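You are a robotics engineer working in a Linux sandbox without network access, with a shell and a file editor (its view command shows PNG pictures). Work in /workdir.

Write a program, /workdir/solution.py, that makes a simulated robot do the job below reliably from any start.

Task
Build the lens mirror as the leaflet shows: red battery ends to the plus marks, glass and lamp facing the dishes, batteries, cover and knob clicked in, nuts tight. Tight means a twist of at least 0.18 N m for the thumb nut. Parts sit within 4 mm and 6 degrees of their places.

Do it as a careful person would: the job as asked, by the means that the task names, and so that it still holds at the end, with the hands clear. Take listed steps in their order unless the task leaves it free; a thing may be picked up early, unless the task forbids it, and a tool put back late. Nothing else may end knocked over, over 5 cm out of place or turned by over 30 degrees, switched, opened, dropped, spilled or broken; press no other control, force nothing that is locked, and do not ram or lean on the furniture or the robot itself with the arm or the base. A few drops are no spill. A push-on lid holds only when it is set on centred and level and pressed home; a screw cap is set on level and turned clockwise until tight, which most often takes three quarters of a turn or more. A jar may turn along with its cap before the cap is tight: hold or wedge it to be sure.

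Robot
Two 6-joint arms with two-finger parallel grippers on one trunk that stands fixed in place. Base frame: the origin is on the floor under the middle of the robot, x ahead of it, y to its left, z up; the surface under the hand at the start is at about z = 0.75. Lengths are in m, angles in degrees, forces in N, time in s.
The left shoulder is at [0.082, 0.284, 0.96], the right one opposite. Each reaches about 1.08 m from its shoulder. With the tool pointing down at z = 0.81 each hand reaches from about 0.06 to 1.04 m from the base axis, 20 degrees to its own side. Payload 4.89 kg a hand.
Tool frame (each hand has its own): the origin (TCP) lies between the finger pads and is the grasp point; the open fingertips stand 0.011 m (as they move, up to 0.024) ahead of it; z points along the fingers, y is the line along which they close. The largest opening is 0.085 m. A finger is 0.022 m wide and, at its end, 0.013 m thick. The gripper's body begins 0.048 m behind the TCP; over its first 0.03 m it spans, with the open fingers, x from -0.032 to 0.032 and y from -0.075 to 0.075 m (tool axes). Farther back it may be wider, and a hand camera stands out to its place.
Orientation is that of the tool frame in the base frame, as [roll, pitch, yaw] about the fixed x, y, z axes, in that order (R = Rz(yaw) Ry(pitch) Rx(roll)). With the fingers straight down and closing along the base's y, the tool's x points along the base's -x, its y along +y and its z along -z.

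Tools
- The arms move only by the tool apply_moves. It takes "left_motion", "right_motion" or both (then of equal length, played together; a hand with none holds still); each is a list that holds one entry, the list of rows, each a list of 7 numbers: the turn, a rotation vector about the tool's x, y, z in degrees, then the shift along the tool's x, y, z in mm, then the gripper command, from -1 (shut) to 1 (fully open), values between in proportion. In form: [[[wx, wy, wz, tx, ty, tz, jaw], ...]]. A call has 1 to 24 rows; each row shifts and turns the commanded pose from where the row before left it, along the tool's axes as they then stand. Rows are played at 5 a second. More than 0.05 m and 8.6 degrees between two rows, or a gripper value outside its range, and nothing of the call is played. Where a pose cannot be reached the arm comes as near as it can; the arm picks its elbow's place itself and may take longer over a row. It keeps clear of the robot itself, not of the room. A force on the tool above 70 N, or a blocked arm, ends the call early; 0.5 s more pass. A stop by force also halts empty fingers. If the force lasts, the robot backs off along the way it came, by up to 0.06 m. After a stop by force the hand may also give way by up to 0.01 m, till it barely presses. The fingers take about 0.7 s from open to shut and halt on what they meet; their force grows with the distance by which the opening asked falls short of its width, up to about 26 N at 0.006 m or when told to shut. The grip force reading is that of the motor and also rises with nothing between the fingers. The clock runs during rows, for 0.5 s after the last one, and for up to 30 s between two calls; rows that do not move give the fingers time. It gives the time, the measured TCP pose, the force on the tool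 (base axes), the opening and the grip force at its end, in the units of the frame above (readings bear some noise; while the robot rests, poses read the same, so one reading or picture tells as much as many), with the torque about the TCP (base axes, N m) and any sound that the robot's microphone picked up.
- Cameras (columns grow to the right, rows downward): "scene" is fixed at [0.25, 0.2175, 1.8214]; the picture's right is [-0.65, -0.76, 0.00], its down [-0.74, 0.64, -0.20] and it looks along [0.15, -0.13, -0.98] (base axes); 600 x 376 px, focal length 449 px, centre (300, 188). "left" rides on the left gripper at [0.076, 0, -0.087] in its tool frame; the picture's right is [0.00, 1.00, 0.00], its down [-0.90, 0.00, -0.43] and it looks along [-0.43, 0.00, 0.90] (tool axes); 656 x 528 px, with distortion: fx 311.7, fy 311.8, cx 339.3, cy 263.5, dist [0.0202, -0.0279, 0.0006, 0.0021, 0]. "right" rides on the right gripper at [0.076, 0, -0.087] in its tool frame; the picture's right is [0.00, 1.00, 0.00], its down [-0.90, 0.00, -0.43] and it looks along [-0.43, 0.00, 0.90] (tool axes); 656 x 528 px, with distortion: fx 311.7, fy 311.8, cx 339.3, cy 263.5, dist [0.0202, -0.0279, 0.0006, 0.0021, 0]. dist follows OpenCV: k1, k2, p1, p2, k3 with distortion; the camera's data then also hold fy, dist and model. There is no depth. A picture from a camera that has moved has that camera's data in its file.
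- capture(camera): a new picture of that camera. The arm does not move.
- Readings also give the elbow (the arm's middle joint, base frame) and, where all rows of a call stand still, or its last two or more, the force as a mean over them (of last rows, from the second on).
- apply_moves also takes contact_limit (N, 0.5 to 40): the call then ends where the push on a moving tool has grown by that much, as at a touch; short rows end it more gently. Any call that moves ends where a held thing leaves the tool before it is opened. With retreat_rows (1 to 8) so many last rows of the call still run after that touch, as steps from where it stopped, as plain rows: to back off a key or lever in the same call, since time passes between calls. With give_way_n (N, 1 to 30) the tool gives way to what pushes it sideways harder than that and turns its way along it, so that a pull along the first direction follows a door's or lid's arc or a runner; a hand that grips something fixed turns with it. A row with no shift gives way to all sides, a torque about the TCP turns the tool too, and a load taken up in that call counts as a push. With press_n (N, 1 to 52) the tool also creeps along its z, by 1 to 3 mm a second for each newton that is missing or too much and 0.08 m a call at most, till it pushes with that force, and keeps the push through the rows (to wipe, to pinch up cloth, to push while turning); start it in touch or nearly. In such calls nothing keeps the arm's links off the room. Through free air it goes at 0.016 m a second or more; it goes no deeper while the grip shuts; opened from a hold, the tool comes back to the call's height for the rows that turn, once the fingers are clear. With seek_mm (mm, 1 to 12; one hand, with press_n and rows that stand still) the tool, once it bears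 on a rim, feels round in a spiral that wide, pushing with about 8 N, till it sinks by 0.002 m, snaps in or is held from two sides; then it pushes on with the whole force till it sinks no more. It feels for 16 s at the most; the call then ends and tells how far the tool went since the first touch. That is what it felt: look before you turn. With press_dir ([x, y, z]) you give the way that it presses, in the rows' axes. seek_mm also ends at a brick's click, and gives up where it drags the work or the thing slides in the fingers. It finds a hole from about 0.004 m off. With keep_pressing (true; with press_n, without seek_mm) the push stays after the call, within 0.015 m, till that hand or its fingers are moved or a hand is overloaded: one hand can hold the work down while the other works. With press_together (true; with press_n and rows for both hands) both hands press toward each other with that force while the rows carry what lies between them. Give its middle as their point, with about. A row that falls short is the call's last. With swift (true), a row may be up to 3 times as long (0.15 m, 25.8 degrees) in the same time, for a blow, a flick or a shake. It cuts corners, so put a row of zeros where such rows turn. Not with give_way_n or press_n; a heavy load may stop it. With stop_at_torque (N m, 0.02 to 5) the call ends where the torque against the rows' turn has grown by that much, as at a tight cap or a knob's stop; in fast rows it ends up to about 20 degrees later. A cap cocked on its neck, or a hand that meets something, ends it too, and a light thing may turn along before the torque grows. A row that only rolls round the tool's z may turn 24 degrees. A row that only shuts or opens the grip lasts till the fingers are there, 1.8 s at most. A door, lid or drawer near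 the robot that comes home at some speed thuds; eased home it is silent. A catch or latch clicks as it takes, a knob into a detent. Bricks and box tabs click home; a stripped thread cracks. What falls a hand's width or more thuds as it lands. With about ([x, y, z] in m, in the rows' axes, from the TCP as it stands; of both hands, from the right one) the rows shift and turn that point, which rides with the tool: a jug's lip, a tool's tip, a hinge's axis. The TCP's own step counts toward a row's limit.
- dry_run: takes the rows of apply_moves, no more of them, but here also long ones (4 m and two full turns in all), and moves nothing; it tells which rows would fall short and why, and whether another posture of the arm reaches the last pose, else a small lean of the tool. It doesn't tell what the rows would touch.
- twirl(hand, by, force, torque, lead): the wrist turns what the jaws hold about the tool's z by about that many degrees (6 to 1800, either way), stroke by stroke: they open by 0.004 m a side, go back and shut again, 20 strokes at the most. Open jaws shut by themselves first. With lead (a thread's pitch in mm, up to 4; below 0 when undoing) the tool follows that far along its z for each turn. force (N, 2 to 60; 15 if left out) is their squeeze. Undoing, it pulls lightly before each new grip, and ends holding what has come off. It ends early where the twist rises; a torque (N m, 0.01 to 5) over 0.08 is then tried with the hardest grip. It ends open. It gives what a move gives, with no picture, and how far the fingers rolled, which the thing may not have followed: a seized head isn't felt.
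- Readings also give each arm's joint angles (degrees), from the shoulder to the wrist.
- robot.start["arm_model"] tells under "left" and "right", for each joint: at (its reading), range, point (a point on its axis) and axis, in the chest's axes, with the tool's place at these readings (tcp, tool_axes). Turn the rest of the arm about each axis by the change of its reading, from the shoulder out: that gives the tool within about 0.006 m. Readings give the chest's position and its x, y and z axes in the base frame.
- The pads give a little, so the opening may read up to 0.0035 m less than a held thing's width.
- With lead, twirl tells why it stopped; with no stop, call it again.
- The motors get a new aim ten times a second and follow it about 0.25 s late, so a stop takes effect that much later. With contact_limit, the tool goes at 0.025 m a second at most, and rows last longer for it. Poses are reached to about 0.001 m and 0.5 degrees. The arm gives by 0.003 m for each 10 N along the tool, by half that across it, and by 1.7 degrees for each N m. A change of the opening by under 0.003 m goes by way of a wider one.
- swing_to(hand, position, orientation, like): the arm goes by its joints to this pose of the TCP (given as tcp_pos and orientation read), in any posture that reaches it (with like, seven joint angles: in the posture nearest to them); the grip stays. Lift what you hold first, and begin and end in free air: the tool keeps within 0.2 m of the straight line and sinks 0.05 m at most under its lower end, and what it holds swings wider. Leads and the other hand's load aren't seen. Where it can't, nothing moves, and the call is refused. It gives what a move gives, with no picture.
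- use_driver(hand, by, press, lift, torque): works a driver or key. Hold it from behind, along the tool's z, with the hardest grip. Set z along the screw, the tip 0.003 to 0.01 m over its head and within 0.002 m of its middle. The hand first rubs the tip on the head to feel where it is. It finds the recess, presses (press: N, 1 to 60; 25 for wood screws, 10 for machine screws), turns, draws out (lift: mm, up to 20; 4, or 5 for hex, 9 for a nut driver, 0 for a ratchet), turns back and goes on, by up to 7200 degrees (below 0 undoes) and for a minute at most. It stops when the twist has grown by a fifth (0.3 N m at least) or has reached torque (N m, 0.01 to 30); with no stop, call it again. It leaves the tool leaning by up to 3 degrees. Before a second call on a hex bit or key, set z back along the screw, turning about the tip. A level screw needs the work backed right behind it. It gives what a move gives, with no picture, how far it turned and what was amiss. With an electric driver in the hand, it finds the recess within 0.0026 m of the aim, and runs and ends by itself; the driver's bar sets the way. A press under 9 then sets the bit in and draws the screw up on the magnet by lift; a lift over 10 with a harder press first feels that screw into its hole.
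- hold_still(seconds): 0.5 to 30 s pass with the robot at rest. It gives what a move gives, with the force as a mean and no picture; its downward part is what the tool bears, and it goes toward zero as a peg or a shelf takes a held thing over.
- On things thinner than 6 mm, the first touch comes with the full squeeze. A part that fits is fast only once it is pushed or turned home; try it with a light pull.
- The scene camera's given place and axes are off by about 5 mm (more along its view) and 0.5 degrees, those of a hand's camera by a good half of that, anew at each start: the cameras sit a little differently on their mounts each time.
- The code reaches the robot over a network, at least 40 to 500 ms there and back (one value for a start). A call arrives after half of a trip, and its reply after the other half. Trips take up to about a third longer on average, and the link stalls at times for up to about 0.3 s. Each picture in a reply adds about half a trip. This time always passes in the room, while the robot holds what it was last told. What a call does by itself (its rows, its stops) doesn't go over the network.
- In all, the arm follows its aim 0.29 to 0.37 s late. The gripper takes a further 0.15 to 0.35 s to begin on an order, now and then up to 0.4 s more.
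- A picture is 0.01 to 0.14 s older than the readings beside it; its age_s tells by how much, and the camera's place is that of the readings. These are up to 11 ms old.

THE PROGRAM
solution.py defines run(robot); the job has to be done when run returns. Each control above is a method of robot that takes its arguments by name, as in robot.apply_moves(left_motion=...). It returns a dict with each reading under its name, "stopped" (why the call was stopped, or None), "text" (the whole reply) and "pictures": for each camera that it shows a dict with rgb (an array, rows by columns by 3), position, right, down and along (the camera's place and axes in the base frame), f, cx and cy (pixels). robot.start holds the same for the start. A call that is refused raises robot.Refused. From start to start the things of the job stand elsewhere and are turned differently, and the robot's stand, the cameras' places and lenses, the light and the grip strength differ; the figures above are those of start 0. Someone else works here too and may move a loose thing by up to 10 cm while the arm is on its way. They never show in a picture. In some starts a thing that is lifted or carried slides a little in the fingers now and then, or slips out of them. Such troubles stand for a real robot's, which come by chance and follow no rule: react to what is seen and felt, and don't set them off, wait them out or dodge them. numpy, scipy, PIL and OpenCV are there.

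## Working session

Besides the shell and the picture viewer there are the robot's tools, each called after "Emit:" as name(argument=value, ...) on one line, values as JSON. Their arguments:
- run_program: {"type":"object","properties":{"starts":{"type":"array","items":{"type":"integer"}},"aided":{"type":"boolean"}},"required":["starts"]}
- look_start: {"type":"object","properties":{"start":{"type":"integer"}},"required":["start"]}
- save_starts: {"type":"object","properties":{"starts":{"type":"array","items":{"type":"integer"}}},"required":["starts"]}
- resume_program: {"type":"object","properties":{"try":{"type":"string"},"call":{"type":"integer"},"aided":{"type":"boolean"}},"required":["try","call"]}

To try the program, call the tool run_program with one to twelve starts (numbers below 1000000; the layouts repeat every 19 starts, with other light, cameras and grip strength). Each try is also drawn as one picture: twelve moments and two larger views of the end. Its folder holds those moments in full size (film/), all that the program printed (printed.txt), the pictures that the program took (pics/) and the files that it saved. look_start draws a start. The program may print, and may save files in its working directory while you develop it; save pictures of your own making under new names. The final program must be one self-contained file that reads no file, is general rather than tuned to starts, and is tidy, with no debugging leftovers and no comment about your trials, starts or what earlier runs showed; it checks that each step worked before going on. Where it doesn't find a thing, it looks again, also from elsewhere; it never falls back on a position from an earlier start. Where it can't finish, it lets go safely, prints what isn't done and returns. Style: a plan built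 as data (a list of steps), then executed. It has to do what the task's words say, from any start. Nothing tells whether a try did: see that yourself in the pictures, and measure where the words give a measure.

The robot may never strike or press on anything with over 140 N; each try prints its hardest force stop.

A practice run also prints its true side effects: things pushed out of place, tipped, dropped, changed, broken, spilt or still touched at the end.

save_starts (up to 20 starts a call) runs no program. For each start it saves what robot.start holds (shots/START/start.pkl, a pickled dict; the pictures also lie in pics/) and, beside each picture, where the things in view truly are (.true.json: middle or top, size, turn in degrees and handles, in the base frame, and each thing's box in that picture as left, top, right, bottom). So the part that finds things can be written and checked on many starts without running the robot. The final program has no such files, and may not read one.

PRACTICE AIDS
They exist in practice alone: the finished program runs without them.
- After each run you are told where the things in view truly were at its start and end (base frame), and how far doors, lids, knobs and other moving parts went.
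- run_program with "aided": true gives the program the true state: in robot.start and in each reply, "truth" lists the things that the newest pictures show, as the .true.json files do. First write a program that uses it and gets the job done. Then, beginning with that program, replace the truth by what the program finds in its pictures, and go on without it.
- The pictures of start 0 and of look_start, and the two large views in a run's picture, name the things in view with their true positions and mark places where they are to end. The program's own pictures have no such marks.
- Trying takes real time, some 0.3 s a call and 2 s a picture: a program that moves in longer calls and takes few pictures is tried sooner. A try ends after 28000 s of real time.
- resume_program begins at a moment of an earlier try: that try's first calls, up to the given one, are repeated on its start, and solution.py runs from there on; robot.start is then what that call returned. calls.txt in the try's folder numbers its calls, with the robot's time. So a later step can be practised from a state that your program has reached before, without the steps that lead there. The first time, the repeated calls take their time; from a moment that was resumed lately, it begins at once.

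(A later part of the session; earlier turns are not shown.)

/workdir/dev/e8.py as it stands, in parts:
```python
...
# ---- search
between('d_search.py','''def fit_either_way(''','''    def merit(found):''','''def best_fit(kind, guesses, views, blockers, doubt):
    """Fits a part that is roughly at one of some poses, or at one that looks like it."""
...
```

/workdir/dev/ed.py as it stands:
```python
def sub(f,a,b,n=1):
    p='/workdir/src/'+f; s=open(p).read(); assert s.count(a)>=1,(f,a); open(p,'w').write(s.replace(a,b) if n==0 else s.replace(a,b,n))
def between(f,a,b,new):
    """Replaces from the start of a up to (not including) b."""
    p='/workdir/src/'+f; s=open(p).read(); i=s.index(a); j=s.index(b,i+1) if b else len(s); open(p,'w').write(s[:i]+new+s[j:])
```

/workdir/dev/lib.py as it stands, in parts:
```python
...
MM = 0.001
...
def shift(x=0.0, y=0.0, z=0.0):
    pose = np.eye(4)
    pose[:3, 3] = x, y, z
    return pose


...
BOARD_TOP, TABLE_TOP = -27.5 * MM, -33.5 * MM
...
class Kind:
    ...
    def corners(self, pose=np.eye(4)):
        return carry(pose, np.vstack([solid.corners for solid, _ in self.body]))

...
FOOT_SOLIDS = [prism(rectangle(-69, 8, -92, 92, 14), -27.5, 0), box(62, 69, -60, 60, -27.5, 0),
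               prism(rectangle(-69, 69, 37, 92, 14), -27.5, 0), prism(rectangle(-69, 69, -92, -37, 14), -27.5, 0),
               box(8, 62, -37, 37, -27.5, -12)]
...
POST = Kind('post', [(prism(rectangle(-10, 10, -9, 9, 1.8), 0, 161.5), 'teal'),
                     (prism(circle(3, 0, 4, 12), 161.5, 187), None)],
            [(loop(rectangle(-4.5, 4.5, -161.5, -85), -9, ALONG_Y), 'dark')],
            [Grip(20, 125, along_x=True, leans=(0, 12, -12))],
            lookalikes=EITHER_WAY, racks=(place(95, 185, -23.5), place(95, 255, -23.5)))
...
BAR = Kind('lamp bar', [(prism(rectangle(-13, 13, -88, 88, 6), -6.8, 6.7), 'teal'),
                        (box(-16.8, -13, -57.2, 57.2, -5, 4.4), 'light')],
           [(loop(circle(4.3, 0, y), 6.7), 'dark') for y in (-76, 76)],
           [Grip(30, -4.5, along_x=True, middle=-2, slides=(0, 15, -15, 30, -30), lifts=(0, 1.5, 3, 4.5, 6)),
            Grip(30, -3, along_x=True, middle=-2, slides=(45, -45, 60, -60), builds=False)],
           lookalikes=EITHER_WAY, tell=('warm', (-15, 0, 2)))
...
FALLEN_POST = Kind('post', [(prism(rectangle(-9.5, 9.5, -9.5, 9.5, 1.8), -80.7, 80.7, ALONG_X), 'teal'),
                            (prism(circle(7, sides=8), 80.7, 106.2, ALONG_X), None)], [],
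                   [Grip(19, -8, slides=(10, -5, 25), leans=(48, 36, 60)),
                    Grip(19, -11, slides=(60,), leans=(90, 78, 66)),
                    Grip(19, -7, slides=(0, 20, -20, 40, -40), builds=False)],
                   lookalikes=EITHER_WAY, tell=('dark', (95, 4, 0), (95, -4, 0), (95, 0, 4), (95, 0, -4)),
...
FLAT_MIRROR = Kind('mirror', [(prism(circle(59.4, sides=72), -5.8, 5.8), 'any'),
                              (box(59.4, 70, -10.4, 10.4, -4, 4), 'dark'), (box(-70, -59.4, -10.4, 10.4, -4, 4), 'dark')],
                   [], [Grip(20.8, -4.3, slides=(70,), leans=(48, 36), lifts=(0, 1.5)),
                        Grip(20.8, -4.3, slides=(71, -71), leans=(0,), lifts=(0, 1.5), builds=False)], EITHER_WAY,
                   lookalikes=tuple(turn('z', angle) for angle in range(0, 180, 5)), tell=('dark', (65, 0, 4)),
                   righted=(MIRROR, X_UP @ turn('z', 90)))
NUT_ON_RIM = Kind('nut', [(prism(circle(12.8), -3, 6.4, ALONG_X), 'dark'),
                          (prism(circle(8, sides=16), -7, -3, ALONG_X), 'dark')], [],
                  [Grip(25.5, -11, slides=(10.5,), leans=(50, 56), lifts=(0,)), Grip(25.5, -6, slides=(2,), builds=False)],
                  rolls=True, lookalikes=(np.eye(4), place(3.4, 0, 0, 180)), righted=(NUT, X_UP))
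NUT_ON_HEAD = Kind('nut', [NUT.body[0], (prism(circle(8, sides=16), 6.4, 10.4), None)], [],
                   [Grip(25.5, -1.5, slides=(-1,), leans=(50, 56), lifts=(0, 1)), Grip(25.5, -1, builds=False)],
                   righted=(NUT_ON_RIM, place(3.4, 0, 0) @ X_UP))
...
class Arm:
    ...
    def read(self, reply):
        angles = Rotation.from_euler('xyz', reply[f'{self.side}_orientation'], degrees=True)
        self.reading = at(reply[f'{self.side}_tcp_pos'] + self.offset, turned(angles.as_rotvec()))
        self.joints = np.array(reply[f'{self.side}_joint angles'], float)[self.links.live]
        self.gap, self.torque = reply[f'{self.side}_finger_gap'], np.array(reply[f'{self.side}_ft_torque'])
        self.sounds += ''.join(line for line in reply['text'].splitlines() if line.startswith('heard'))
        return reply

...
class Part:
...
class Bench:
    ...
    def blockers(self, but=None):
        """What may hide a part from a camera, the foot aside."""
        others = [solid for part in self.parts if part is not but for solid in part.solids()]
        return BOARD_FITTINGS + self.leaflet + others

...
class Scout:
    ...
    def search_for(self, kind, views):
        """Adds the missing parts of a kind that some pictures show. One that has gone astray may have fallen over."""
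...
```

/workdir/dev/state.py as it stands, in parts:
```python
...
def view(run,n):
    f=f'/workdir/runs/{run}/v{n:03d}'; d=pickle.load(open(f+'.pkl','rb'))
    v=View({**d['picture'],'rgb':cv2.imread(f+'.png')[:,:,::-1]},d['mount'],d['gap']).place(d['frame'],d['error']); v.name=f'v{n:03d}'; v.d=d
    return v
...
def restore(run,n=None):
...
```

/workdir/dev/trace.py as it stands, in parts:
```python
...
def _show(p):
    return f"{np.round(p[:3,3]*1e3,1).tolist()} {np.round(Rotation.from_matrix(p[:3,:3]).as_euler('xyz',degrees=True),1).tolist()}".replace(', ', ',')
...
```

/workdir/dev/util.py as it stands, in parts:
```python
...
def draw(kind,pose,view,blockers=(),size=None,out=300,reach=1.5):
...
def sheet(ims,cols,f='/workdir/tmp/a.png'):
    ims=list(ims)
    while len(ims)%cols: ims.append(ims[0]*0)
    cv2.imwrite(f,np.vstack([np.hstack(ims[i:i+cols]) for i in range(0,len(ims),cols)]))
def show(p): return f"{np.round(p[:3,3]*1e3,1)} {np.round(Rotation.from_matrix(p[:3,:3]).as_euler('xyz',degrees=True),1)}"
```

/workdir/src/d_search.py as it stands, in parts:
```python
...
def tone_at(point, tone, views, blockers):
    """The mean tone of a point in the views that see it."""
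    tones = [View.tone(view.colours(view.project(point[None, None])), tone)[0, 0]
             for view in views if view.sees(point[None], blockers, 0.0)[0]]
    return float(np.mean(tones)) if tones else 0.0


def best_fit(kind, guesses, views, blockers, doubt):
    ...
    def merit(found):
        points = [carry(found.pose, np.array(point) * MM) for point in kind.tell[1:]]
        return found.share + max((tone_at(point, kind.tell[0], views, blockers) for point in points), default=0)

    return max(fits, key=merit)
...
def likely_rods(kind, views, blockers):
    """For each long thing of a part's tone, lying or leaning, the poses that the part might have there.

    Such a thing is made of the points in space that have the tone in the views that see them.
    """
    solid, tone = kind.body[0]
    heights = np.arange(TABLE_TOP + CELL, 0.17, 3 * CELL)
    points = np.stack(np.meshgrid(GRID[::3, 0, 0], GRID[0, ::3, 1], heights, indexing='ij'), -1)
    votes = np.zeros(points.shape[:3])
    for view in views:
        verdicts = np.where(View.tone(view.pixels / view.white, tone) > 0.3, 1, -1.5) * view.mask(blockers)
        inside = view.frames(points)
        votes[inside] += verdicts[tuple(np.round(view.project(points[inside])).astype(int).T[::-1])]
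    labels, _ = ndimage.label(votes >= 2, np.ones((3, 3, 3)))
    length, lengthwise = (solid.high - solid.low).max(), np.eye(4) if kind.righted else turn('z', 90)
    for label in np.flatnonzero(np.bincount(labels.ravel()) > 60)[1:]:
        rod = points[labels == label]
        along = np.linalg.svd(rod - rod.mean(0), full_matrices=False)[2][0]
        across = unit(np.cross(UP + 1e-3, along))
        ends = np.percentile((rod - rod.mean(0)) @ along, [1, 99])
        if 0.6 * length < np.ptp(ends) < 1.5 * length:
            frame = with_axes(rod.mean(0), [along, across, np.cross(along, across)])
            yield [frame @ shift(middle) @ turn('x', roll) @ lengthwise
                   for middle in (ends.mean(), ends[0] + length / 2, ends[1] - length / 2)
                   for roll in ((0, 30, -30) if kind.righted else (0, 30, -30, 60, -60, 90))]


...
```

```bash
cd /workdir/dev; for f in build.py trace.py state.py drop.py drop_post.py drop_bat.py fake.py t_stock.py util.py ed.py; do echo "#### $f"; cat $f; done
```

```text
#### build.py
import glob,sys
src=''.join(open(f).read() for f in sorted(glob.glob('/workdir/src/*.py')))
open('/workdir/dev/lib.py','w').write(src)
if len(sys.argv)>1:
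    open('/workdir/solution.py','w').write(src.rstrip('\n')+'\n'+''.join(open(f).read() for f in sys.argv[1:] if f!='final'))
#### trace.py


# ===== development trace (not part of the final program) =====
import pickle as _pk, time as _time, traceback as _tb
_LOG = open('trace.txt', 'w'); _N = {'pic': 0, 'call': 0, 'clock': 0, 'step': 'start'}; _B = {}
_NAMES = {'battery': 'battery', 'cover': 'battery cover', 'knob': 'dimmer knob', 'blue dish': 'lens dish', 'green dish': 'lens dish',
          'post': 'grooved post', 'mirror': 'round mirror', 'lamp bar': 'lamp bar', 'nut': 'thumb nut'}
def _log(*a):
    print(f"[{_N['call']} {_N['clock']:.0f}]", *a, file=_LOG); _LOG.flush()
def _show(p):
    return f"{np.round(p[:3,3]*1e3,1).tolist()} {np.round(Rotation.from_matrix(p[:3,:3]).as_euler('xyz',degrees=True),1).tolist()}".replace(', ', ',')
def _true(part):
    T = _N.get('truth') or []; f = _N.get('foot')
    c = part.kind.corners(); m = carry(part.pose, (c.min(0) + c.max(0)) / 2)
    T = [t for t in T if t['name'] == _NAMES[part.kind.name]]
    if not T or f is None: return ''
    t = min(T, key=lambda t: np.linalg.norm(np.array(t['centre']) - f - m))
    return f"est-true {np.round((m - np.array(t['centre']) + f) * 1e3, 1).tolist()} tilt {t['tilt']} yaw {t['yaw']}"
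class _Proxy:
    def __init__(s, r): s.r = r; s.start = r.start; s.Refused = r.Refused
    def __getattr__(s, name):
        def call(**kw):
            _N['call'] += 1
            r = getattr(s.r, name)(**kw)
            if r.get('truth'):
                _N['truth'] = r['truth']
                for t in r['truth']:
                    if t['name'] == 'mirror foot' and 'foot' not in _N: _N['foot'] = np.array(t['centre']) + [0.0004, 0.0004, 0.0085]
            if name == 'capture':
                _N['pic'] += 1; _N['reply'] = r; return r
            if name == 'dry_run':
                if 'fall short' in r['text']: _log('   DRY', r['text'][:160])
                return r
            _N['clock'] = r.get('clock', 0)
            side = kw.get('hand') or [k for k in kw if k.endswith('_motion')][0][:-7]
            keep = [l.replace("the force on the tool changed by as much as was asked; the commanded pose now lies on the row's line, as far along as the tool got", 'TOUCH')[:170]
                    for l in r['text'].split('\n') if not l.startswith(('left_', 'right_', 'chest', 'clock')) and 'joints allow' not in l]
            opts = {k: v for k, v in kw.items() if not k.endswith('_motion') and k != 'press_dir'}
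            arm = [a for a in _B['b'].arms if a.side == side][0]
            z = carry(arm.frame, np.array(r[side + '_tcp_pos']) + arm.offset)
            _log('   .', side[0], name[:5], len(kw.get(side + '_motion', [[]])[0]), opts or '', np.round(z * 1e3, 1).tolist(), r[side + '_orientation'], 'f', r[side + '_ft_force'], 'tz', r[side + '_ft_torque'][2], *(['top', round(_N.pop('top'))] if 'top' in _N else []), 'gap', r[side + '_finger_gap'], keep or '')
            if name == 'twirl' and 'keys' not in _N: _N['keys'] = 1; _log({k: v for k, v in r.items() if not k.startswith(('left_', 'right_', 'chest', 'text', 'truth'))})
            return r
        return call
def _wrap(cls, name, after=None, before=None):
    f = getattr(cls, name)
    def g(self, *a, **k):
        if before: before(self, *a, **k)
        t = _time.process_time(); r = f(self, *a, **k)
        if after: after(self, r, _time.process_time() - t, *a, **k)
        return r
    setattr(cls, name, g)
def _captured(arm, view, dt):
    b = _B['b']; n = f"v{_N['pic']:03d}"; view.name = n
    g = b.grasp
    _pk.dump(dict(picture={k: v for k, v in _N['reply']['pictures'][arm.side].items() if k != 'rgb'}, side=arm.side, gap=arm.gap, mount=arm.mount, frame=arm.frame, error=arm.camera_error, step=_N['step'],
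                  truth=_N['reply'].get('truth'), foot=_N.get('foot'), parts=[(p.kind.name + '!' * (p.kind is FALLEN_POST), p.pose, p.built) for p in b.bench.parts], leaflets=[(l.corners, l.faces) for l in b.bench.leaflet],
                  held=g and (b.bench.parts.index(g.part), g.hold)), open(n + '.pkl', 'wb'))
    cv2.imwrite(n + '.png', view.pixels[:, :, ::-1]); _log('   pic', n, arm.side, 'drift', round(distance(view.tool, arm.pose) * 1e3, 2))
_wrap(Arm, 'capture', _captured)
_wrap(Builder, '__init__', before=lambda b, r, p: _B.update(b=b))
_wrap(Builder, 'carry_out', before=lambda b, s: (_N.update(step=s.name), _log('STEP', s.name)))
_wrap(Builder, 'get_bearings', lambda b, r, dt: [_log('CAL', a.side, _show(inverse(a.frame)), _show(a.camera_error)) for a in b.arms] + [_log('LEAF', [(np.round(l.low, 3).tolist(), np.round(l.high, 3).tolist()) for l in b.bench.leaflet])])
_wrap(Builder, 'take_stock', lambda b, r, dt, v: [_log('STOCK', round(dt), len(b.bench.parts))] + [_log('    ', p.kind.name + '!' * (p.kind is FALLEN_POST), _show(p.pose), _true(p)) for p in b.bench.parts if not p.built])
_wrap(Builder, 'approach', lambda b, r, dt, k, s: _log(' GRASP', r[0].arm.side, r[1], 'part', _show(r[0].part.pose), 'hold', _show(r[0].hold), r[0].opening, round(dt, 1)))
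_wrap(Builder, 'refit', lambda b, r, dt, p, v, d, *a, **k: (len(a) > 2 or k) and r.share < 0.6 and (k.get('drop') or a[2:3] not in ((), (0,))) or _log('  FIT', p.kind.name, [x.name for x in v], d[0], r.seen.tolist(), r.matched.tolist(), round(r.share, 2), _show(r.pose), 'moved', _show(at((r.pose - p.pose)[:3, 3], r.pose @ inverse(p.pose))), _true(Part(p.kind, r.pose))))
_wrap(Builder, 'measure_hold', lambda b, r, dt: _log('  HOLD', _show(b.grasp.hold), 'frame', _show(inverse(b.grasp.arm.frame))))
_wrap(Arm, 'wring', lambda a, r, dt, *x: _log(' WRUNG', round(r, 3)))
_wrap(Builder, 'find_for', lambda b, r, dt, k: _log(' placed', [s.name for s in b.placed if s.kind is k]))
_wrap(Builder, 'review', before=lambda b: _log('STEP review'))
_wrap(Builder, 'pick_up', lambda b, r, dt, g: _log(' LIFTED', g.part.kind.name))
_wrap(Builder, 'height_over', lambda b, r, dt, s: _log('  height', round(r * 1e3, 2)))
_wrap(Builder, 'recover', before=lambda b: 'NoneType: None' in _tb.format_exc() or _log('TROUBLE', _tb.format_exc().strip().split('\n')[-1]))
def _glide(arm, poses, *a, **k):
    g = _B['b'].grasp
    if g and len(poses) > 6: _N['top'] = max(g.part.kind.corners(p @ inverse(g.hold))[:, 2].min() for p in poses) * 1e3
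_wrap(Arm, 'glide', before=_glide)
_run = run
def run(robot):
    try: _run(_Proxy(robot))
    except BaseException:
        _log(_tb.format_exc()); raise
    finally: _log('END', 'pics', _N['pic'], 'cpu', round(_time.process_time()))
#### state.py
"""Restores the program's state from a traced run."""
from util import *
KINDS={k.name:k for k in KIT}; KINDS['post!']=FALLEN_POST
class R:
    Refused=KeyError
    def __init__(s,n): s.start=pickle.load(open(f'/workdir/shots/{n%19}/start.pkl','rb'))
def view(run,n):
    f=f'/workdir/runs/{run}/v{n:03d}'; d=pickle.load(open(f+'.pkl','rb'))
    v=View({**d['picture'],'rgb':cv2.imread(f+'.png')[:,:,::-1]},d['mount'],d['gap']).place(d['frame'],d['error']); v.name=f'v{n:03d}'; v.d=d
    return v
def last(run): return max(int(f[-7:-4]) for f in glob.glob(f'/workdir/runs/{run}/v*.pkl'))
def restore(run,n=None):
    n=n or last(run); b=Builder(R(int(run.split('start')[1])),PLAN)
    for i in range(1,n+1):
        d=pickle.load(open(f'/workdir/runs/{run}/v{i:03d}.pkl','rb'))
        a=[a for a in b.arms if a.side==d['side']][0]; a.frame,a.camera_error=d['frame'],d['error']
    for a in b.arms:
        if abs(a.frame[0,3]-d['frame'][0,3])>0.003: a.frame=d['frame']
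    b.bench.parts=[Part(KINDS[k],p,bl) for k,p,bl in d['parts']]; b.bench.leaflet=[Solid(*l) for l in d['leaflets']]
    return b
#### drop.py


# ===== forced drops, to practise the recovery =====
_Q = {}
def _forced(arm, poses, rest=0, _glide0=Arm.glide):
    b = _B['b']; g = b.grasp; step = _N['step']
    if 'rng' not in _Q: _Q['rng'] = np.random.default_rng(_SEED + int(abs(b.arms[0].frame[1, 3]) * 1e4))
    if not (g and len(poses) > 6 and step in _DROPS and step not in _Q): return _glide0(arm, poses, rest)
    _Q[step] = 1; way = _DROPS[step]; rng = _Q['rng']
    left = np.array([np.linalg.norm((p - poses[-1])[:2, 3]) for p in poses]) * 1e3
    d = rng.choice(way) if way[-1] > 1 else rng.uniform(*way) * left[0]
    k = int(np.argmax(left <= d + 0.01)); poses = (poses + poses[-1:] * 6)[:k + (5 if d == 0 else 2)]
    if len(poses) > 24: _glide0(arm, poses[:-20]); poses = poses[-20:]
    m = arm.motion(arm.pose, poses); rows = m[arm.side + '_motion'][0]; arm.opening = (g.grip.width + 8) * MM
    for row in rows[-3 if d else -2:]: row[6] = 2 * arm.opening / WIDEST - 1
    _log('FORCED', step, 'at', round(d), 'of', round(left[0]))
    arm.read(arm.ask('apply_moves', **m)); arm.play([arm.pose] * 3)
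    raise Trouble('forced drop')
Arm.glide = _forced
#### drop_post.py
_SEED = 2; _DROPS = {'right post': (0.05, 0.95), 'lamp bar': (0.05, 0.95)}
#### drop_bat.py
_SEED = 1; _DROPS = {n + ' battery': (0, 8, 15, 25, 35, 50, 70) for n in ('middle', 'left', 'right')}
del PLAN[4:]
#### fake.py
"""A kinematic stand-in for the robot, to check the planning offline on the true layouts."""
from util import *
import json
KN={'battery':BATTERY,'battery cover':COVER,'dimmer knob':KNOB,'lens dish':BLUE_DISH,'grooved post':POST,'round mirror':MIRROR,'lamp bar':BAR,'thumb nut':NUT}
def layout(s):
    T={}
    for f in glob.glob(f'/workdir/shots/{s}/pics/*.true.json'):
        d=json.load(open(f)); d=d if isinstance(d,list) else [v for v in d.values() if isinstance(v,list) and v and isinstance(v[0],dict)][0]
        for t in d: T[(t['name'],tuple(t['centre']))]=t
    return list(T.values())
class R:
    Refused=KeyError
    def __init__(s,n): s.start=pickle.load(open(f'/workdir/shots/{n}/start.pkl','rb'))
def builder(n):
    T=layout(n); F=[np.array(t['centre'])+([0.0004,0.0004,0.0085] if t['name']=='mirror foot' else [0.0004-0.01,0.0004,0.0175]) for t in T if t['name'] in('mirror foot','mirror board')]; F=(F+[np.array(t['centre'])-[0.095,-0.212,0.0357] for t in T if t['name']=='round mirror'])[0]
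    b=Builder(R(n),PLAN); dishes=[BLUE_DISH,GREEN_DISH]
    for a in b.arms: a.frame=shift(*-F)
    b.bench.parts=[Part(k,r) for k in KIT for r in k.racks]
    for t in T:
        if t['name']=='mirror leaflet':
            b.bench.leaflet=[box(-4,15,-240,240,-150,160,shift(*(t['centre']-F))@turn('z',t['yaw']+90)@turn('y',26)@shift(-0.03))]
        k=KN.get(t['name'])
        if k and not k.racks:
            if k is BLUE_DISH: k=dishes.pop()
            c=k.corners(); m=(c.min(0)+c.max(0))/2; p=t['centre']-F
            W=ways_to_lie(k,shift(*p)@turn('z',t['yaw']+90)); P=min(W,key=lambda w:abs(angle_between(w[:3,2],UP)-t['tilt']*(t['tilt']<40)))
            if k is BATTERY and p[2]>-0.0215: P=W[0]
            b.bench.parts.append(Part(k,at(p-P[:3,:3]@m,P)))
    return b
def jump(arm,pose):
    arm.joints=arm.joints_for(pose); arm.reading=inverse(arm.frame)@pose
def route(b,*a):
    r=next(b.bench.routes(*a),None)
    if r is None: raise Trouble('no way')
    return r
if __name__=='__main__':
  for n in map(int,sys.argv[1:]):
    try: b=builder(n)
    except IndexError: print(n,'no foot'); continue
    out=[]; t0=time.time()
    for a in b.arms: jump(a,a.home)
    for step in PLAN:
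        try:
            if not b.bench.loose(step.kind): out.append(step.name+' MISSING'); continue
            P=b.bench.loose(step.kind); g=next(b.bench.grasps(b.arms,P,b.seats(step,step.release)),None); ok=bool(g); g=g or next(b.bench.grasps(b.arms,P),None)
            if not g: raise Trouble('no room '+show(P[0].pose))
            a=g.arm; a.opening=g.opening
            lean=angle_between(-g.hold[:3,2],UP); tool=g.part.pose@g.hold
            gap=b.bench.gaps(a,tool,a.joints_for(tool),g.opening,[o for o in b.bench.obstacles(g.part) if o is not TABLE and o is not BOARD]).min(initial=0.012)
            route(b,a,g.part.pose@raised(g.hold,APPROACH)); jump(a,raised(tool,0.03))
            note=f"{a.side[0]}{'' if ok else ' STAGE'}{f' lean{lean:.0f}' if lean>1 else ''}{' narrow' if g.opening<(g.grip.width+7)*MM else ''}{f' gap{gap*1e3:.0f}' if gap<0.006 else ''}{' w%d'%g.grip.width if g.grip is not step.kind.grips[0] else ''}"
            if ok:
                S=next(b.bench.good_seats(g,b.seats(step),step.release*MM))
                goal=raised(S,(step.entry+18+6*(step.kind is NUT))*MM)@g.hold; c=route(b,a,goal,g); jump(a,goal)
                note+=f" h{max(step.kind.corners(p@inverse(g.hold))[:,2].min() for p in c)*1e3:.0f}"
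            else: b.bench.free_spots(g.part)
            g.part.pose=step.seat; g.part.built=True; b.placed[step]=g.part
            v=next(b.bench.viewpoints(a,carry(g.part.pose,g.part.kind.skin[::9]),[TABLE],[])); route(b,a,v); jump(a,v); route(b,a,a.home)
            out.append(step.kind.name[:5]+':'+note)
        except Trouble as e: out.append(f'{step.name} !!{e}'); p=b.bench.loose(step.kind)[0]; p.pose=step.seat; p.built=True; b.placed[step]=p
    print(n,round(time.time()-t0),' | '.join(out),flush=True)
#### t_stock.py
from state import *
for s in sys.argv[1:]:
    run='012_start'+s
    n=int([l for l in open(f'/workdir/runs/{run}/trace.txt').read().split('STOCK')[0].split('\n') if 'pic v' in l][-1].split('pic v')[1][:3])
    b=restore(run,n+1); old=b.bench.parts; V=[view(run,i) for i in range(1,n+1)]
    C={}
    for i in range(n+1,last(run)+1):
        d=pickle.load(open(f'/workdir/runs/{run}/v{i:03d}.pkl','rb')); C.setdefault(d['side'],(d['frame'],d['error']))
    for v in V: v.place(*C[v.d['side']])
    b.bench.parts=[]; t=time.time(); b.take_stock(V)
    print(s,len(old),len(b.bench.parts),round(time.time()-t),[(p.kind.name,round(min([distance(p.pose,o.pose) for o in old if o.kind is p.kind]+[1])*1e3,1)) for p in b.bench.parts if min([distance(p.pose,o.pose) for o in old if o.kind is p.kind]+[1])>0.0006],flush=True)
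#### util.py
import pickle,glob,os,time,sys
from lib import *
np.set_printoptions(suppress=True,linewidth=200)
MOUNT=shift(0.076, 0, -0.087) @ turn('y', -25.5) @ turn('z', 90)
def loadview(f,cal=None):
    r=pickle.load(open(f,'rb')); side=list(r['pictures'])[0]
    gap=r['last'][side+'_finger_gap'] if 'last' in r else 0.085
    v=View(r['pictures'][side],MOUNT,gap); v.side=side; v.truth=r.get('truth'); v.name=os.path.basename(f)[:-4]; v.last=r.get('last')
    if cal: v.place(*cal[side])
    return v
def draw(kind,pose,view,blockers=(),size=None,out=300,reach=1.5):
    px=view.project(kind.corners(pose)); c=(px.min(0)+px.max(0))/2; h=size or (px.max(0)-px.min(0)).max()/2*1.25+5
    k=out/(2*h); M=np.array([[k,0,out/2-k*c[0]],[0,k,out/2-k*c[1]]])
    im=cv2.warpAffine(view.pixels,M,(out,out),flags=cv2.INTER_CUBIC)[:,:,::-1].copy()
    s,n,e=match_edges(kind,pose,view,blockers,reach); p=view.project(carry(pose,s))
    for a,b,nn in zip(p,e,n):
        ok=np.isfinite(b[0]) and abs((a-b)@nn)<0.9
        cv2.circle(im,tuple(np.round(M@np.r_[a,1]).astype(int)),1,(255,255,255) if ok else (255,0,255),-1)
    cv2.putText(im,getattr(view,'name',''),(2,12),0,0.4,(0,255,255),1)
    return im
def sheet(ims,cols,f='/workdir/tmp/a.png'):
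    ims=list(ims)
    while len(ims)%cols: ims.append(ims[0]*0)
    cv2.imwrite(f,np.vstack([np.hstack(ims[i:i+cols]) for i in range(0,len(ims),cols)]))
def show(p): return f"{np.round(p[:3,3]*1e3,1)} {np.round(Rotation.from_matrix(p[:3,:3]).as_euler('xyz',degrees=True),1)}"
#### ed.py
def sub(f,a,b,n=1):
    p='/workdir/src/'+f; s=open(p).read(); assert s.count(a)>=1,(f,a); open(p,'w').write(s.replace(a,b) if n==0 else s.replace(a,b,n))
def between(f,a,b,new):
    """Replaces from the start of a up to (not including) b."""
    p='/workdir/src/'+f; s=open(p).read(); i=s.index(a); j=s.index(b,i+1) if b else len(s); open(p,'w').write(s[:i]+new+s[j:])
```

```bash
cd /workdir/dev; python - <<'E'
s=open('trace.py').read()
s=s.replace("p.kind.name + '!' * (p.kind is FALLEN_POST)","_kn(p.kind)")
s=s.replace("def _show(p):","def _kn(k): return k.name + '!' * bool(k.righted) + '!' * (k is NUT_ON_HEAD)\ndef _show(p):",1)
open('trace.py','w').write(s)
s=open('state.py').read()
s=s.replace("KINDS['post!']=FALLEN_POST","KINDS.update({'post!':FALLEN_POST,'mirror!':FLAT_MIRROR,'nut!':NUT_ON_RIM,'nut!!':NUT_ON_HEAD})")
open('state.py','w').write(s)
E
python build.py; (OMP_NUM_THREADS=1 python t_stock.py 1 10 12 13 14 18 > /workdir/tmp/s1.txt 2>&1 &) ; OMP_NUM_THREADS=1 python t_stock.py 2 3 4 5 6 9; sleep 20; cat /workdir/tmp/s1.txt
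```

```text
2 13 13 40 []
3 13 13 38 []
4 13 13 37 []
5 13 13 40 []
6 13 13 38 []
9 13 13 38 []
1 13 13 39 []
10 13 13 39 []
12 13 13 37 []
13 13 13 40 []
14 13 13 37 []
18 13 13 38 []
```

```bash
cd /workdir/runs; for r in 014_start15 014_start7 014_start16 014_start1 014_start11 014_start3 014_start8 014_start0; do echo "== $r"; grep -E "FORCED|TROUBLE|STOCK|pic v|STEP" $r/trace.txt | awk '/FORCED/{c=8} c>0{print; c--}' | cut -c1-130; done
```

```text
== 014_start15
[404 814] FORCED right post at 79 of 275
[406 822] TROUBLE <run_path>.Trouble: forced drop
[408 826] STEP right post
[413 836]    pic v055 right drift 0.23
[416 842]    pic v056 right drift 0.33
[420 851]    pic v057 right drift 0.25
[420 851] STOCK 6 12
[426 866]    pic v058 left drift 0.28
[1226 2590] FORCED lamp bar at 66 of 208
[1228 2600] TROUBLE <run_path>.Trouble: forced drop
[1230 2604] STEP lamp bar
[1235 2614]    pic v254 right drift 0.24
[1239 2625]    pic v255 right drift 0.34
[1242 2630]    pic v256 right drift 0.42
[1242 2630] STOCK 9 13
[1247 2652]    pic v257 right drift 0.41
== 014_start7
[362 645] FORCED right post at 98 of 343
[364 653] TROUBLE <run_path>.Trouble: forced drop
[366 657] STEP right post
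[371 666]    pic v055 right drift 0.2
[374 671]    pic v056 right drift 0.33
[378 679]    pic v057 right drift 0.31
[378 679] STOCK 5 13
[378 679] TROUBLE <run_path>.Trouble: the fingers have no room at the post
== 014_start16
[459 874] FORCED right post at 97 of 341
[461 882] TROUBLE <run_path>.Trouble: forced drop
[463 886] STEP right post
[468 896]    pic v067 right drift 0.2
[471 901]    pic v068 right drift 0.14
[475 909]    pic v069 right drift 0.1
[475 909] STOCK 5 13
[482 930]    pic v070 left drift 0.2
[661 1276] FORCED lamp bar at 127 of 399
[663 1282] TROUBLE <run_path>.Trouble: forced drop
[665 1286] STEP lamp bar
[669 1289]    pic v092 right drift 0.16
[672 1294]    pic v093 right drift 0.52
[676 1302]    pic v094 right drift 0.42
[676 1302] STOCK 5 12
[681 1313]    pic v095 left drift 0.35
== 014_start1
[436 857] FORCED right post at 98 of 342
[438 865] TROUBLE <run_path>.Trouble: forced drop
[440 869] STEP right post
[445 880]    pic v060 right drift 0.21
[448 885]    pic v061 right drift 0.14
[452 894]    pic v062 right drift 0.31
[452 894] STOCK 5 13
[459 915]    pic v063 left drift 0.51
[637 1291] FORCED lamp bar at 97 of 304
[639 1298] TROUBLE <run_path>.Trouble: forced drop
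[641 1302] STEP lamp bar
[645 1308]    pic v085 right drift 0.38
[648 1314]    pic v086 right drift 0.34
[651 1320]    pic v087 right drift 0.13
[651 1320] STOCK 8 12
[656 1337]    pic v088 left drift 0.34
== 014_start11
[376 709] FORCED right post at 97 of 341
[378 717] TROUBLE <run_path>.Trouble: forced drop
[380 721] STEP right post
[385 730]    pic v055 right drift 0.22
[388 735]    pic v056 right drift 0.19
[392 743]    pic v057 right drift 0.35
[392 743] STOCK 5 13
[396 767]    pic v058 right drift 0.16
[614 1149] FORCED lamp bar at 77 of 243
[616 1155] TROUBLE <run_path>.Trouble: forced drop
[618 1159] STEP lamp bar
[622 1162]    pic v086 right drift 0.3
[625 1167]    pic v087 right drift 0.29
[628 1173]    pic v088 right drift 0.3
[628 1173] STOCK 9 13
[632 1194]    pic v089 right drift 0.16
== 014_start3
[367 810] FORCED right post at 98 of 343
[369 818] TROUBLE <run_path>.Trouble: forced drop
[371 822] STEP right post
[376 833]    pic v055 right drift 0.48
[379 839]    pic v056 right drift 0.24
[383 849]    pic v057 right drift 0.14
[383 849] STOCK 6 13
[388 871]    pic v058 right drift 0.39
[566 1258] FORCED lamp bar at 67 of 211
[568 1264] TROUBLE <run_path>.Trouble: forced drop
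[570 1268] STEP lamp bar
[574 1275]    pic v083 right drift 0.49
[578 1286]    pic v084 right drift 0.41
[581 1293]    pic v085 right drift 0.32
[581 1293] STOCK 6 13
[585 1310]    pic v086 right drift 0.4
== 014_start8
[387 732] FORCED right post at 97 of 340
[389 739] TROUBLE <run_path>.Trouble: forced drop
[391 743] STEP right post
[396 753]    pic v055 right drift 0.36
[399 758]    pic v056 right drift 0.28
[403 767]    pic v057 right drift 0.52
[403 767] STOCK 5 13
[410 788]    pic v058 left drift 0.48
[729 1396] FORCED lamp bar at 106 of 334
[731 1402] TROUBLE <run_path>.Trouble: forced drop
[733 1406] STEP lamp bar
[737 1410]    pic v100 right drift 0.25
[740 1414]    pic v101 right drift 0.14
[744 1424]    pic v102 right drift 0.44
[744 1424] STOCK 4 12
[750 1438]    pic v103 left drift 0.24
== 014_start0
[409 876] FORCED right post at 97 of 340
[411 884] TROUBLE <run_path>.Trouble: forced drop
[413 888] STEP right post
[418 899]    pic v059 right drift 0.37
[421 905]    pic v060 right drift 0.29
[425 914]    pic v061 right drift 0.34
[425 914] STOCK 5 13
[432 936]    pic v062 left drift 0.05
[673 1420] FORCED lamp bar at 118 of 370
[675 1429] TROUBLE <run_path>.Trouble: forced drop
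[677 1433] STEP lamp bar
[681 1438]    pic v095 right drift 0.25
[685 1446]    pic v096 right drift 0.44
[688 1451]    pic v097 right drift 0.26
[688 1451] STOCK 4 12
[693 1465]    pic v098 left drift 0.59
```

```bash
cd /workdir/dev; cat > t_rods.py <<'E'
from state import *
cases=[(15,55,POST),(7,55,POST),(16,67,POST),(1,60,POST),(11,55,POST),(3,55,POST),(8,55,POST),(0,59,POST),(15,254,BAR),(16,92,BAR),(1,85,BAR),(11,86,BAR),(3,83,BAR)]
ims=[]
for s,n,kind in [cases[int(i)] for i in sys.argv[2:]]:
    run=f'014_start{s}'; b=restore(run,n); V=[view(run,i) for i in range(n,n+3)]
    b.bench.astray[kind]=Part(kind,shift(0,0,1)); old=list(b.bench.parts)
    t=time.time(); b.search_for(kind,V); new=[p for p in b.bench.parts if p not in old]
    T=[t_ for v in V for t_ in v.d['truth'] or [] if t_['name']==('grooved post' if kind is POST else 'lamp bar')]
    print(s,n,round(time.time()-t),[(p.kind.name,bool(p.kind.righted),show(p.pose)) for p in new], {(tuple(np.round((np.array(t['centre'])-V[0].d['foot'])*1e3).tolist()),t['tilt'],t['yaw']) for t in T},flush=True)
    for p in new:
        ims+=[draw(p.kind,p.pose,v,b.bench.blockers(p)+FOOT_SOLIDS,out=280) for v in V]
if ims: sheet(ims,6,f'/workdir/tmp/{sys.argv[1]}.png')
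E
export OMP_NUM_THREADS=1; (python t_rods.py a 0 1 2 3 4 5 6 7 > /workdir/tmp/s1.txt 2>&1 &); python t_rods.py b 8 9 10 11 12; sleep 10; cat /workdir/tmp/s1.txt
```

```text
15 254 15 [('lamp bar', False, '[ 60.8 -86.2   8.3] [  -8.6    4.9 -153.8]')] {((62.0, -81.0, 10.0), 171, -63.0)}
16 92 7 [] {((3.0, -363.0, -18.0), 90, -3.0)}
1 85 9 [('lamp bar', False, '[-135.6  -77.9  -12.2] [-130.5  -83.6 -174.2]')] {((-135.0, -78.0, -14.0), 93, -35.0)}
11 86 11 [('lamp bar', False, '[-136.3  -52.   -24.1] [  0.1  13.3 177. ]')] {((-134.0, -52.0, -23.0), 167, -93.0)}
3 83 10 [('lamp bar', False, '[ -99.6 -124.6  -21.5] [ 0.1  2.  30.6]')] {((-101.0, -126.0, -20.0), 0, -59.0)}
15 55 7 [('post', True, '[ 74.  -45.3  52.9] [ 5.  80.4 33.3]')] {((74.0, -46.0, 66.0), 10, 123.0), ((95.0, 255.0, 70.0), 0, -90.0)}
7 55 2 [('post', True, '[  63.7 -142.7  -17.7] [   0.3   -0.2 -108.1]')] {((60.0, -154.0, -18.0), 90, -5.0), ((95.0, 185.0, 70.0), 0, -90.0)}
16 67 2 [('post', True, '[ 40.6 -75.1  10.1] [  -0.8    0.  -162.4]')] {((29.0, -79.0, 11.0), 90, 108.0), ((95.0, 185.0, 70.0), 0, -90.0)}
1 60 2 [('post', True, '[ 39.9 -69.5  10. ] [  -0.5    0.  -162.3]')] {((28.0, -73.0, 11.0), 90, 108.0), ((95.0, 185.0, 70.0), 0, -90.0)}
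11 55 1 [('post', True, '[  57.7 -118.9  -15.8] [  -3.3    0.  -164.5]')] {((95.0, 185.0, 70.0), 0, -90.0), ((47.0, -123.0, -17.0), 90, -75.0)}
3 55 2 [('post', True, '[ 42.7 -62.9   9.8] [  -0.2   -0.  -166.4]')] {((31.0, -66.0, 11.0), 90, 104.0), ((95.0, 185.0, 70.0), 0, -90.0)}
8 55 1 [('post', True, '[ 41.6 -69.5   9.6] [  -1.     0.1 -162.1]')] {((30.0, -73.0, 11.0), 90, 108.0), ((95.0, 185.0, 70.0), 0, -90.0)}
0 59 3 [('post', True, '[ 37.9 -70.9  10.1] [  -0.9    0.1 -161. ]')] {((26.0, -75.0, 11.0), 90, 109.0), ((95.0, 185.0, 70.0), 0, -90.0)}
```

View /workdir/tmp/b.png

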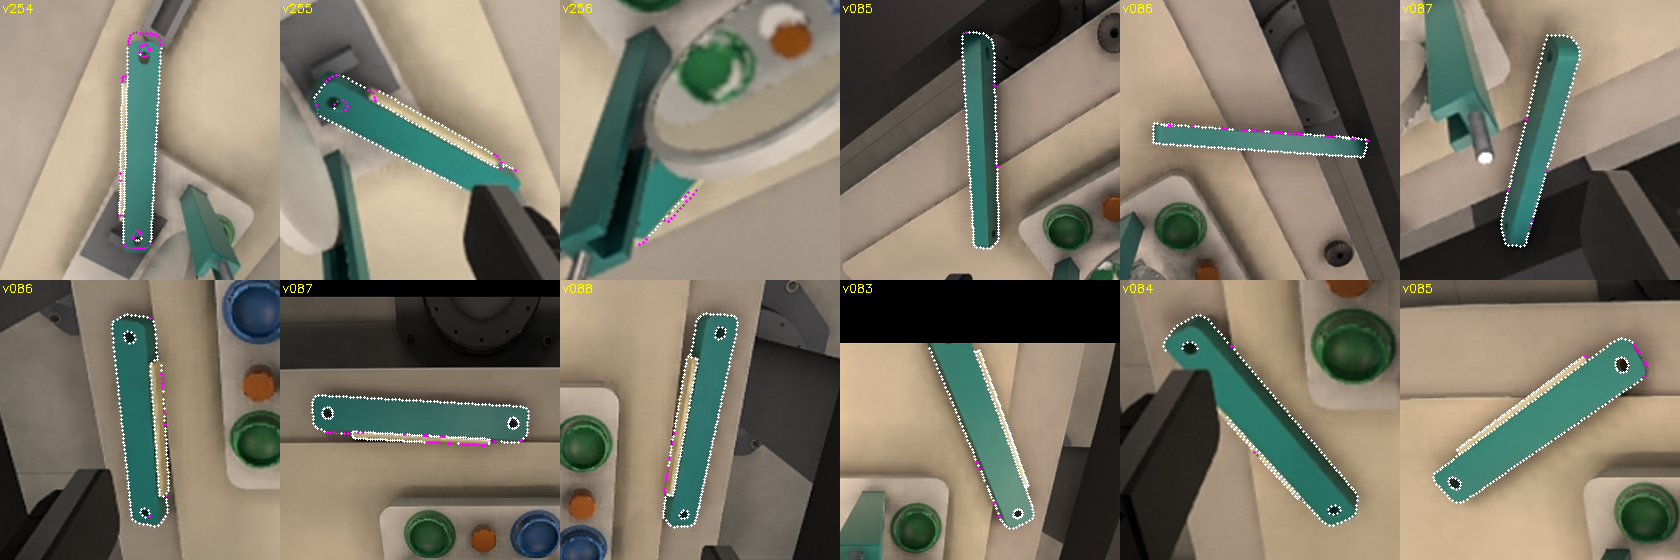

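```bash
cd /workdir/dev; python - <<'E'
from state import *
ims=[cv2.imread(f'/workdir/runs/014_start16/v{i:03d}.png') for i in (92,93,94)]+[cv2.imread(f'/workdir/runs/014_start15/v{i:03d}.png') for i in (55,56,57)]
sheet(ims,3,'/workdir/tmp/c.png')
E
```

```text
(no output)
```

View /workdir/tmp/c.png

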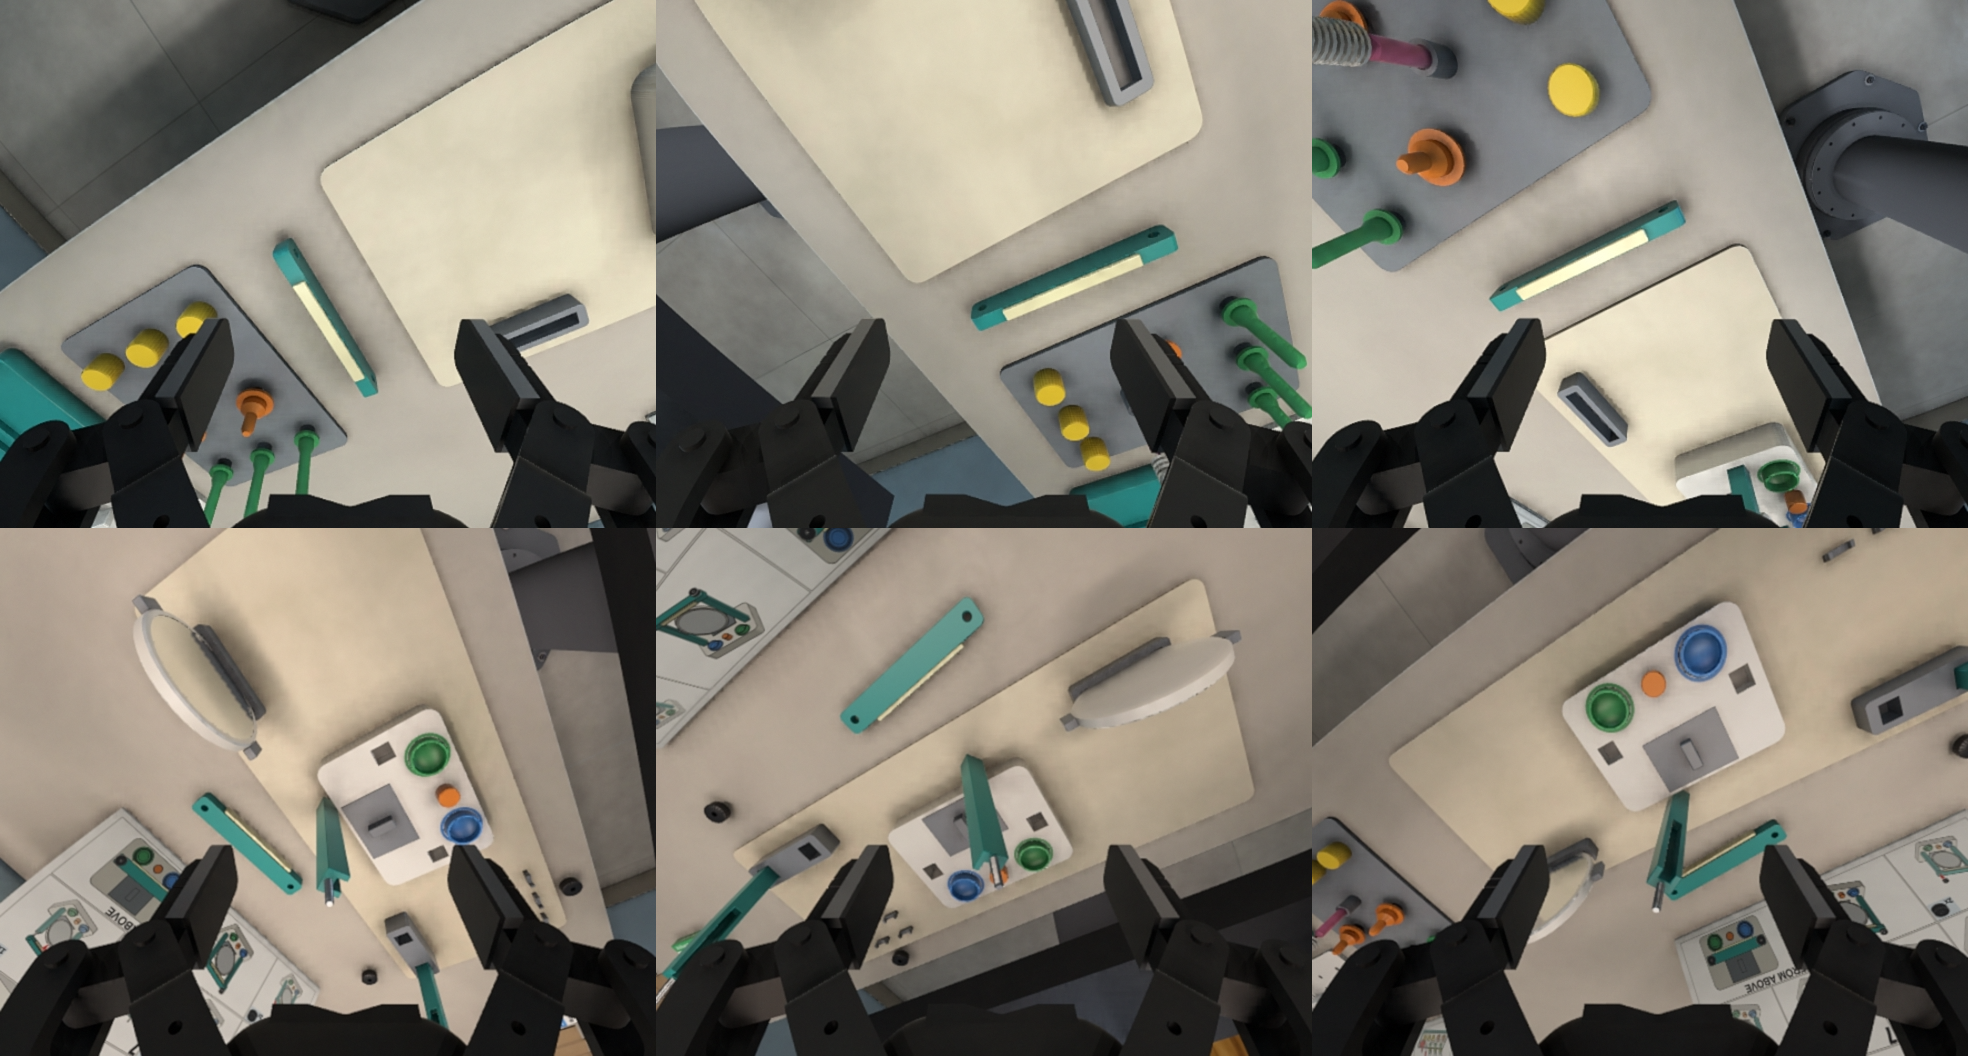

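```bash
cd /workdir/dev; cat > e9.py <<'E'
from ed import *
between('d_search.py','    for label in np.flatnonzero(np.bincount(labels.ravel()) > 60)[1:]:','        along = np.linalg.svd','''    blobs = [points[labels == label] for label in np.flatnonzero(np.bincount(labels.ravel()) > 10)[1:]]
    stumps = [blob for blob in blobs if np.linalg.norm(np.ptp(blob, axis=0)) < 0.6 * length]
    joined = [np.r_[a, b] for a, b in itertools.combinations(stumps, 2)
              if 0.6 * length < np.linalg.norm(a.mean(0) - b.mean(0)) < length]
    for rod in [blob for blob in blobs if len(blob) > 60] + joined[:4]:
''')
sub('d_search.py','''    Such a thing is made of the points in space that have the tone in the views that see them.
''','''    Such a thing is made of the points in space that have the tone in the views that see them. Only its ends may show.
''')
sub('d_search.py','''        return found.share + max((tone_at(point, kind.tell[0], views, blockers) for point in points), default=0)
''','''        sunk = kind.corners(found.pose)[:, 2].min() < TABLE_TOP - 8 * MM
        return found.share - sunk + max((tone_at(point, kind.tell[0], views, blockers) for point in points), default=0)
''')
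E
python e9.py; python build.py; export OMP_NUM_THREADS=1; (python t_rods.py a 0 1 2 > /workdir/tmp/s1.txt 2>&1 &); python t_rods.py b 9 8; sleep 3; cat /workdir/tmp/s1.txt
```

```text
16 92 13 [('lamp bar', False, '[   3.3 -363.1  -21.2] [-172.9   89.4  -85.9]')] {((3.0, -363.0, -18.0), 90, -3.0)}
15 254 9 [('lamp bar', False, '[ 60.8 -86.2   8.3] [  -8.6    4.9 -153.8]')] {((62.0, -81.0, 10.0), 171, -63.0)}
15 55 3 [('post', True, '[ 73.9 -45.4  53.3] [  -5.1  -80.4 -146.6]')] {((74.0, -46.0, 66.0), 10, 123.0), ((95.0, 255.0, 70.0), 0, -90.0)}
7 55 2 [('post', True, '[  63.7 -142.7  -17.7] [   0.3   -0.2 -108.1]')] {((60.0, -154.0, -18.0), 90, -5.0), ((95.0, 185.0, 70.0), 0, -90.0)}
16 67 1 [('post', True, '[ 40.6 -75.1  10.1] [  -0.8    0.  -162.4]')] {((29.0, -79.0, 11.0), 90, 108.0), ((95.0, 185.0, 70.0), 0, -90.0)}
```

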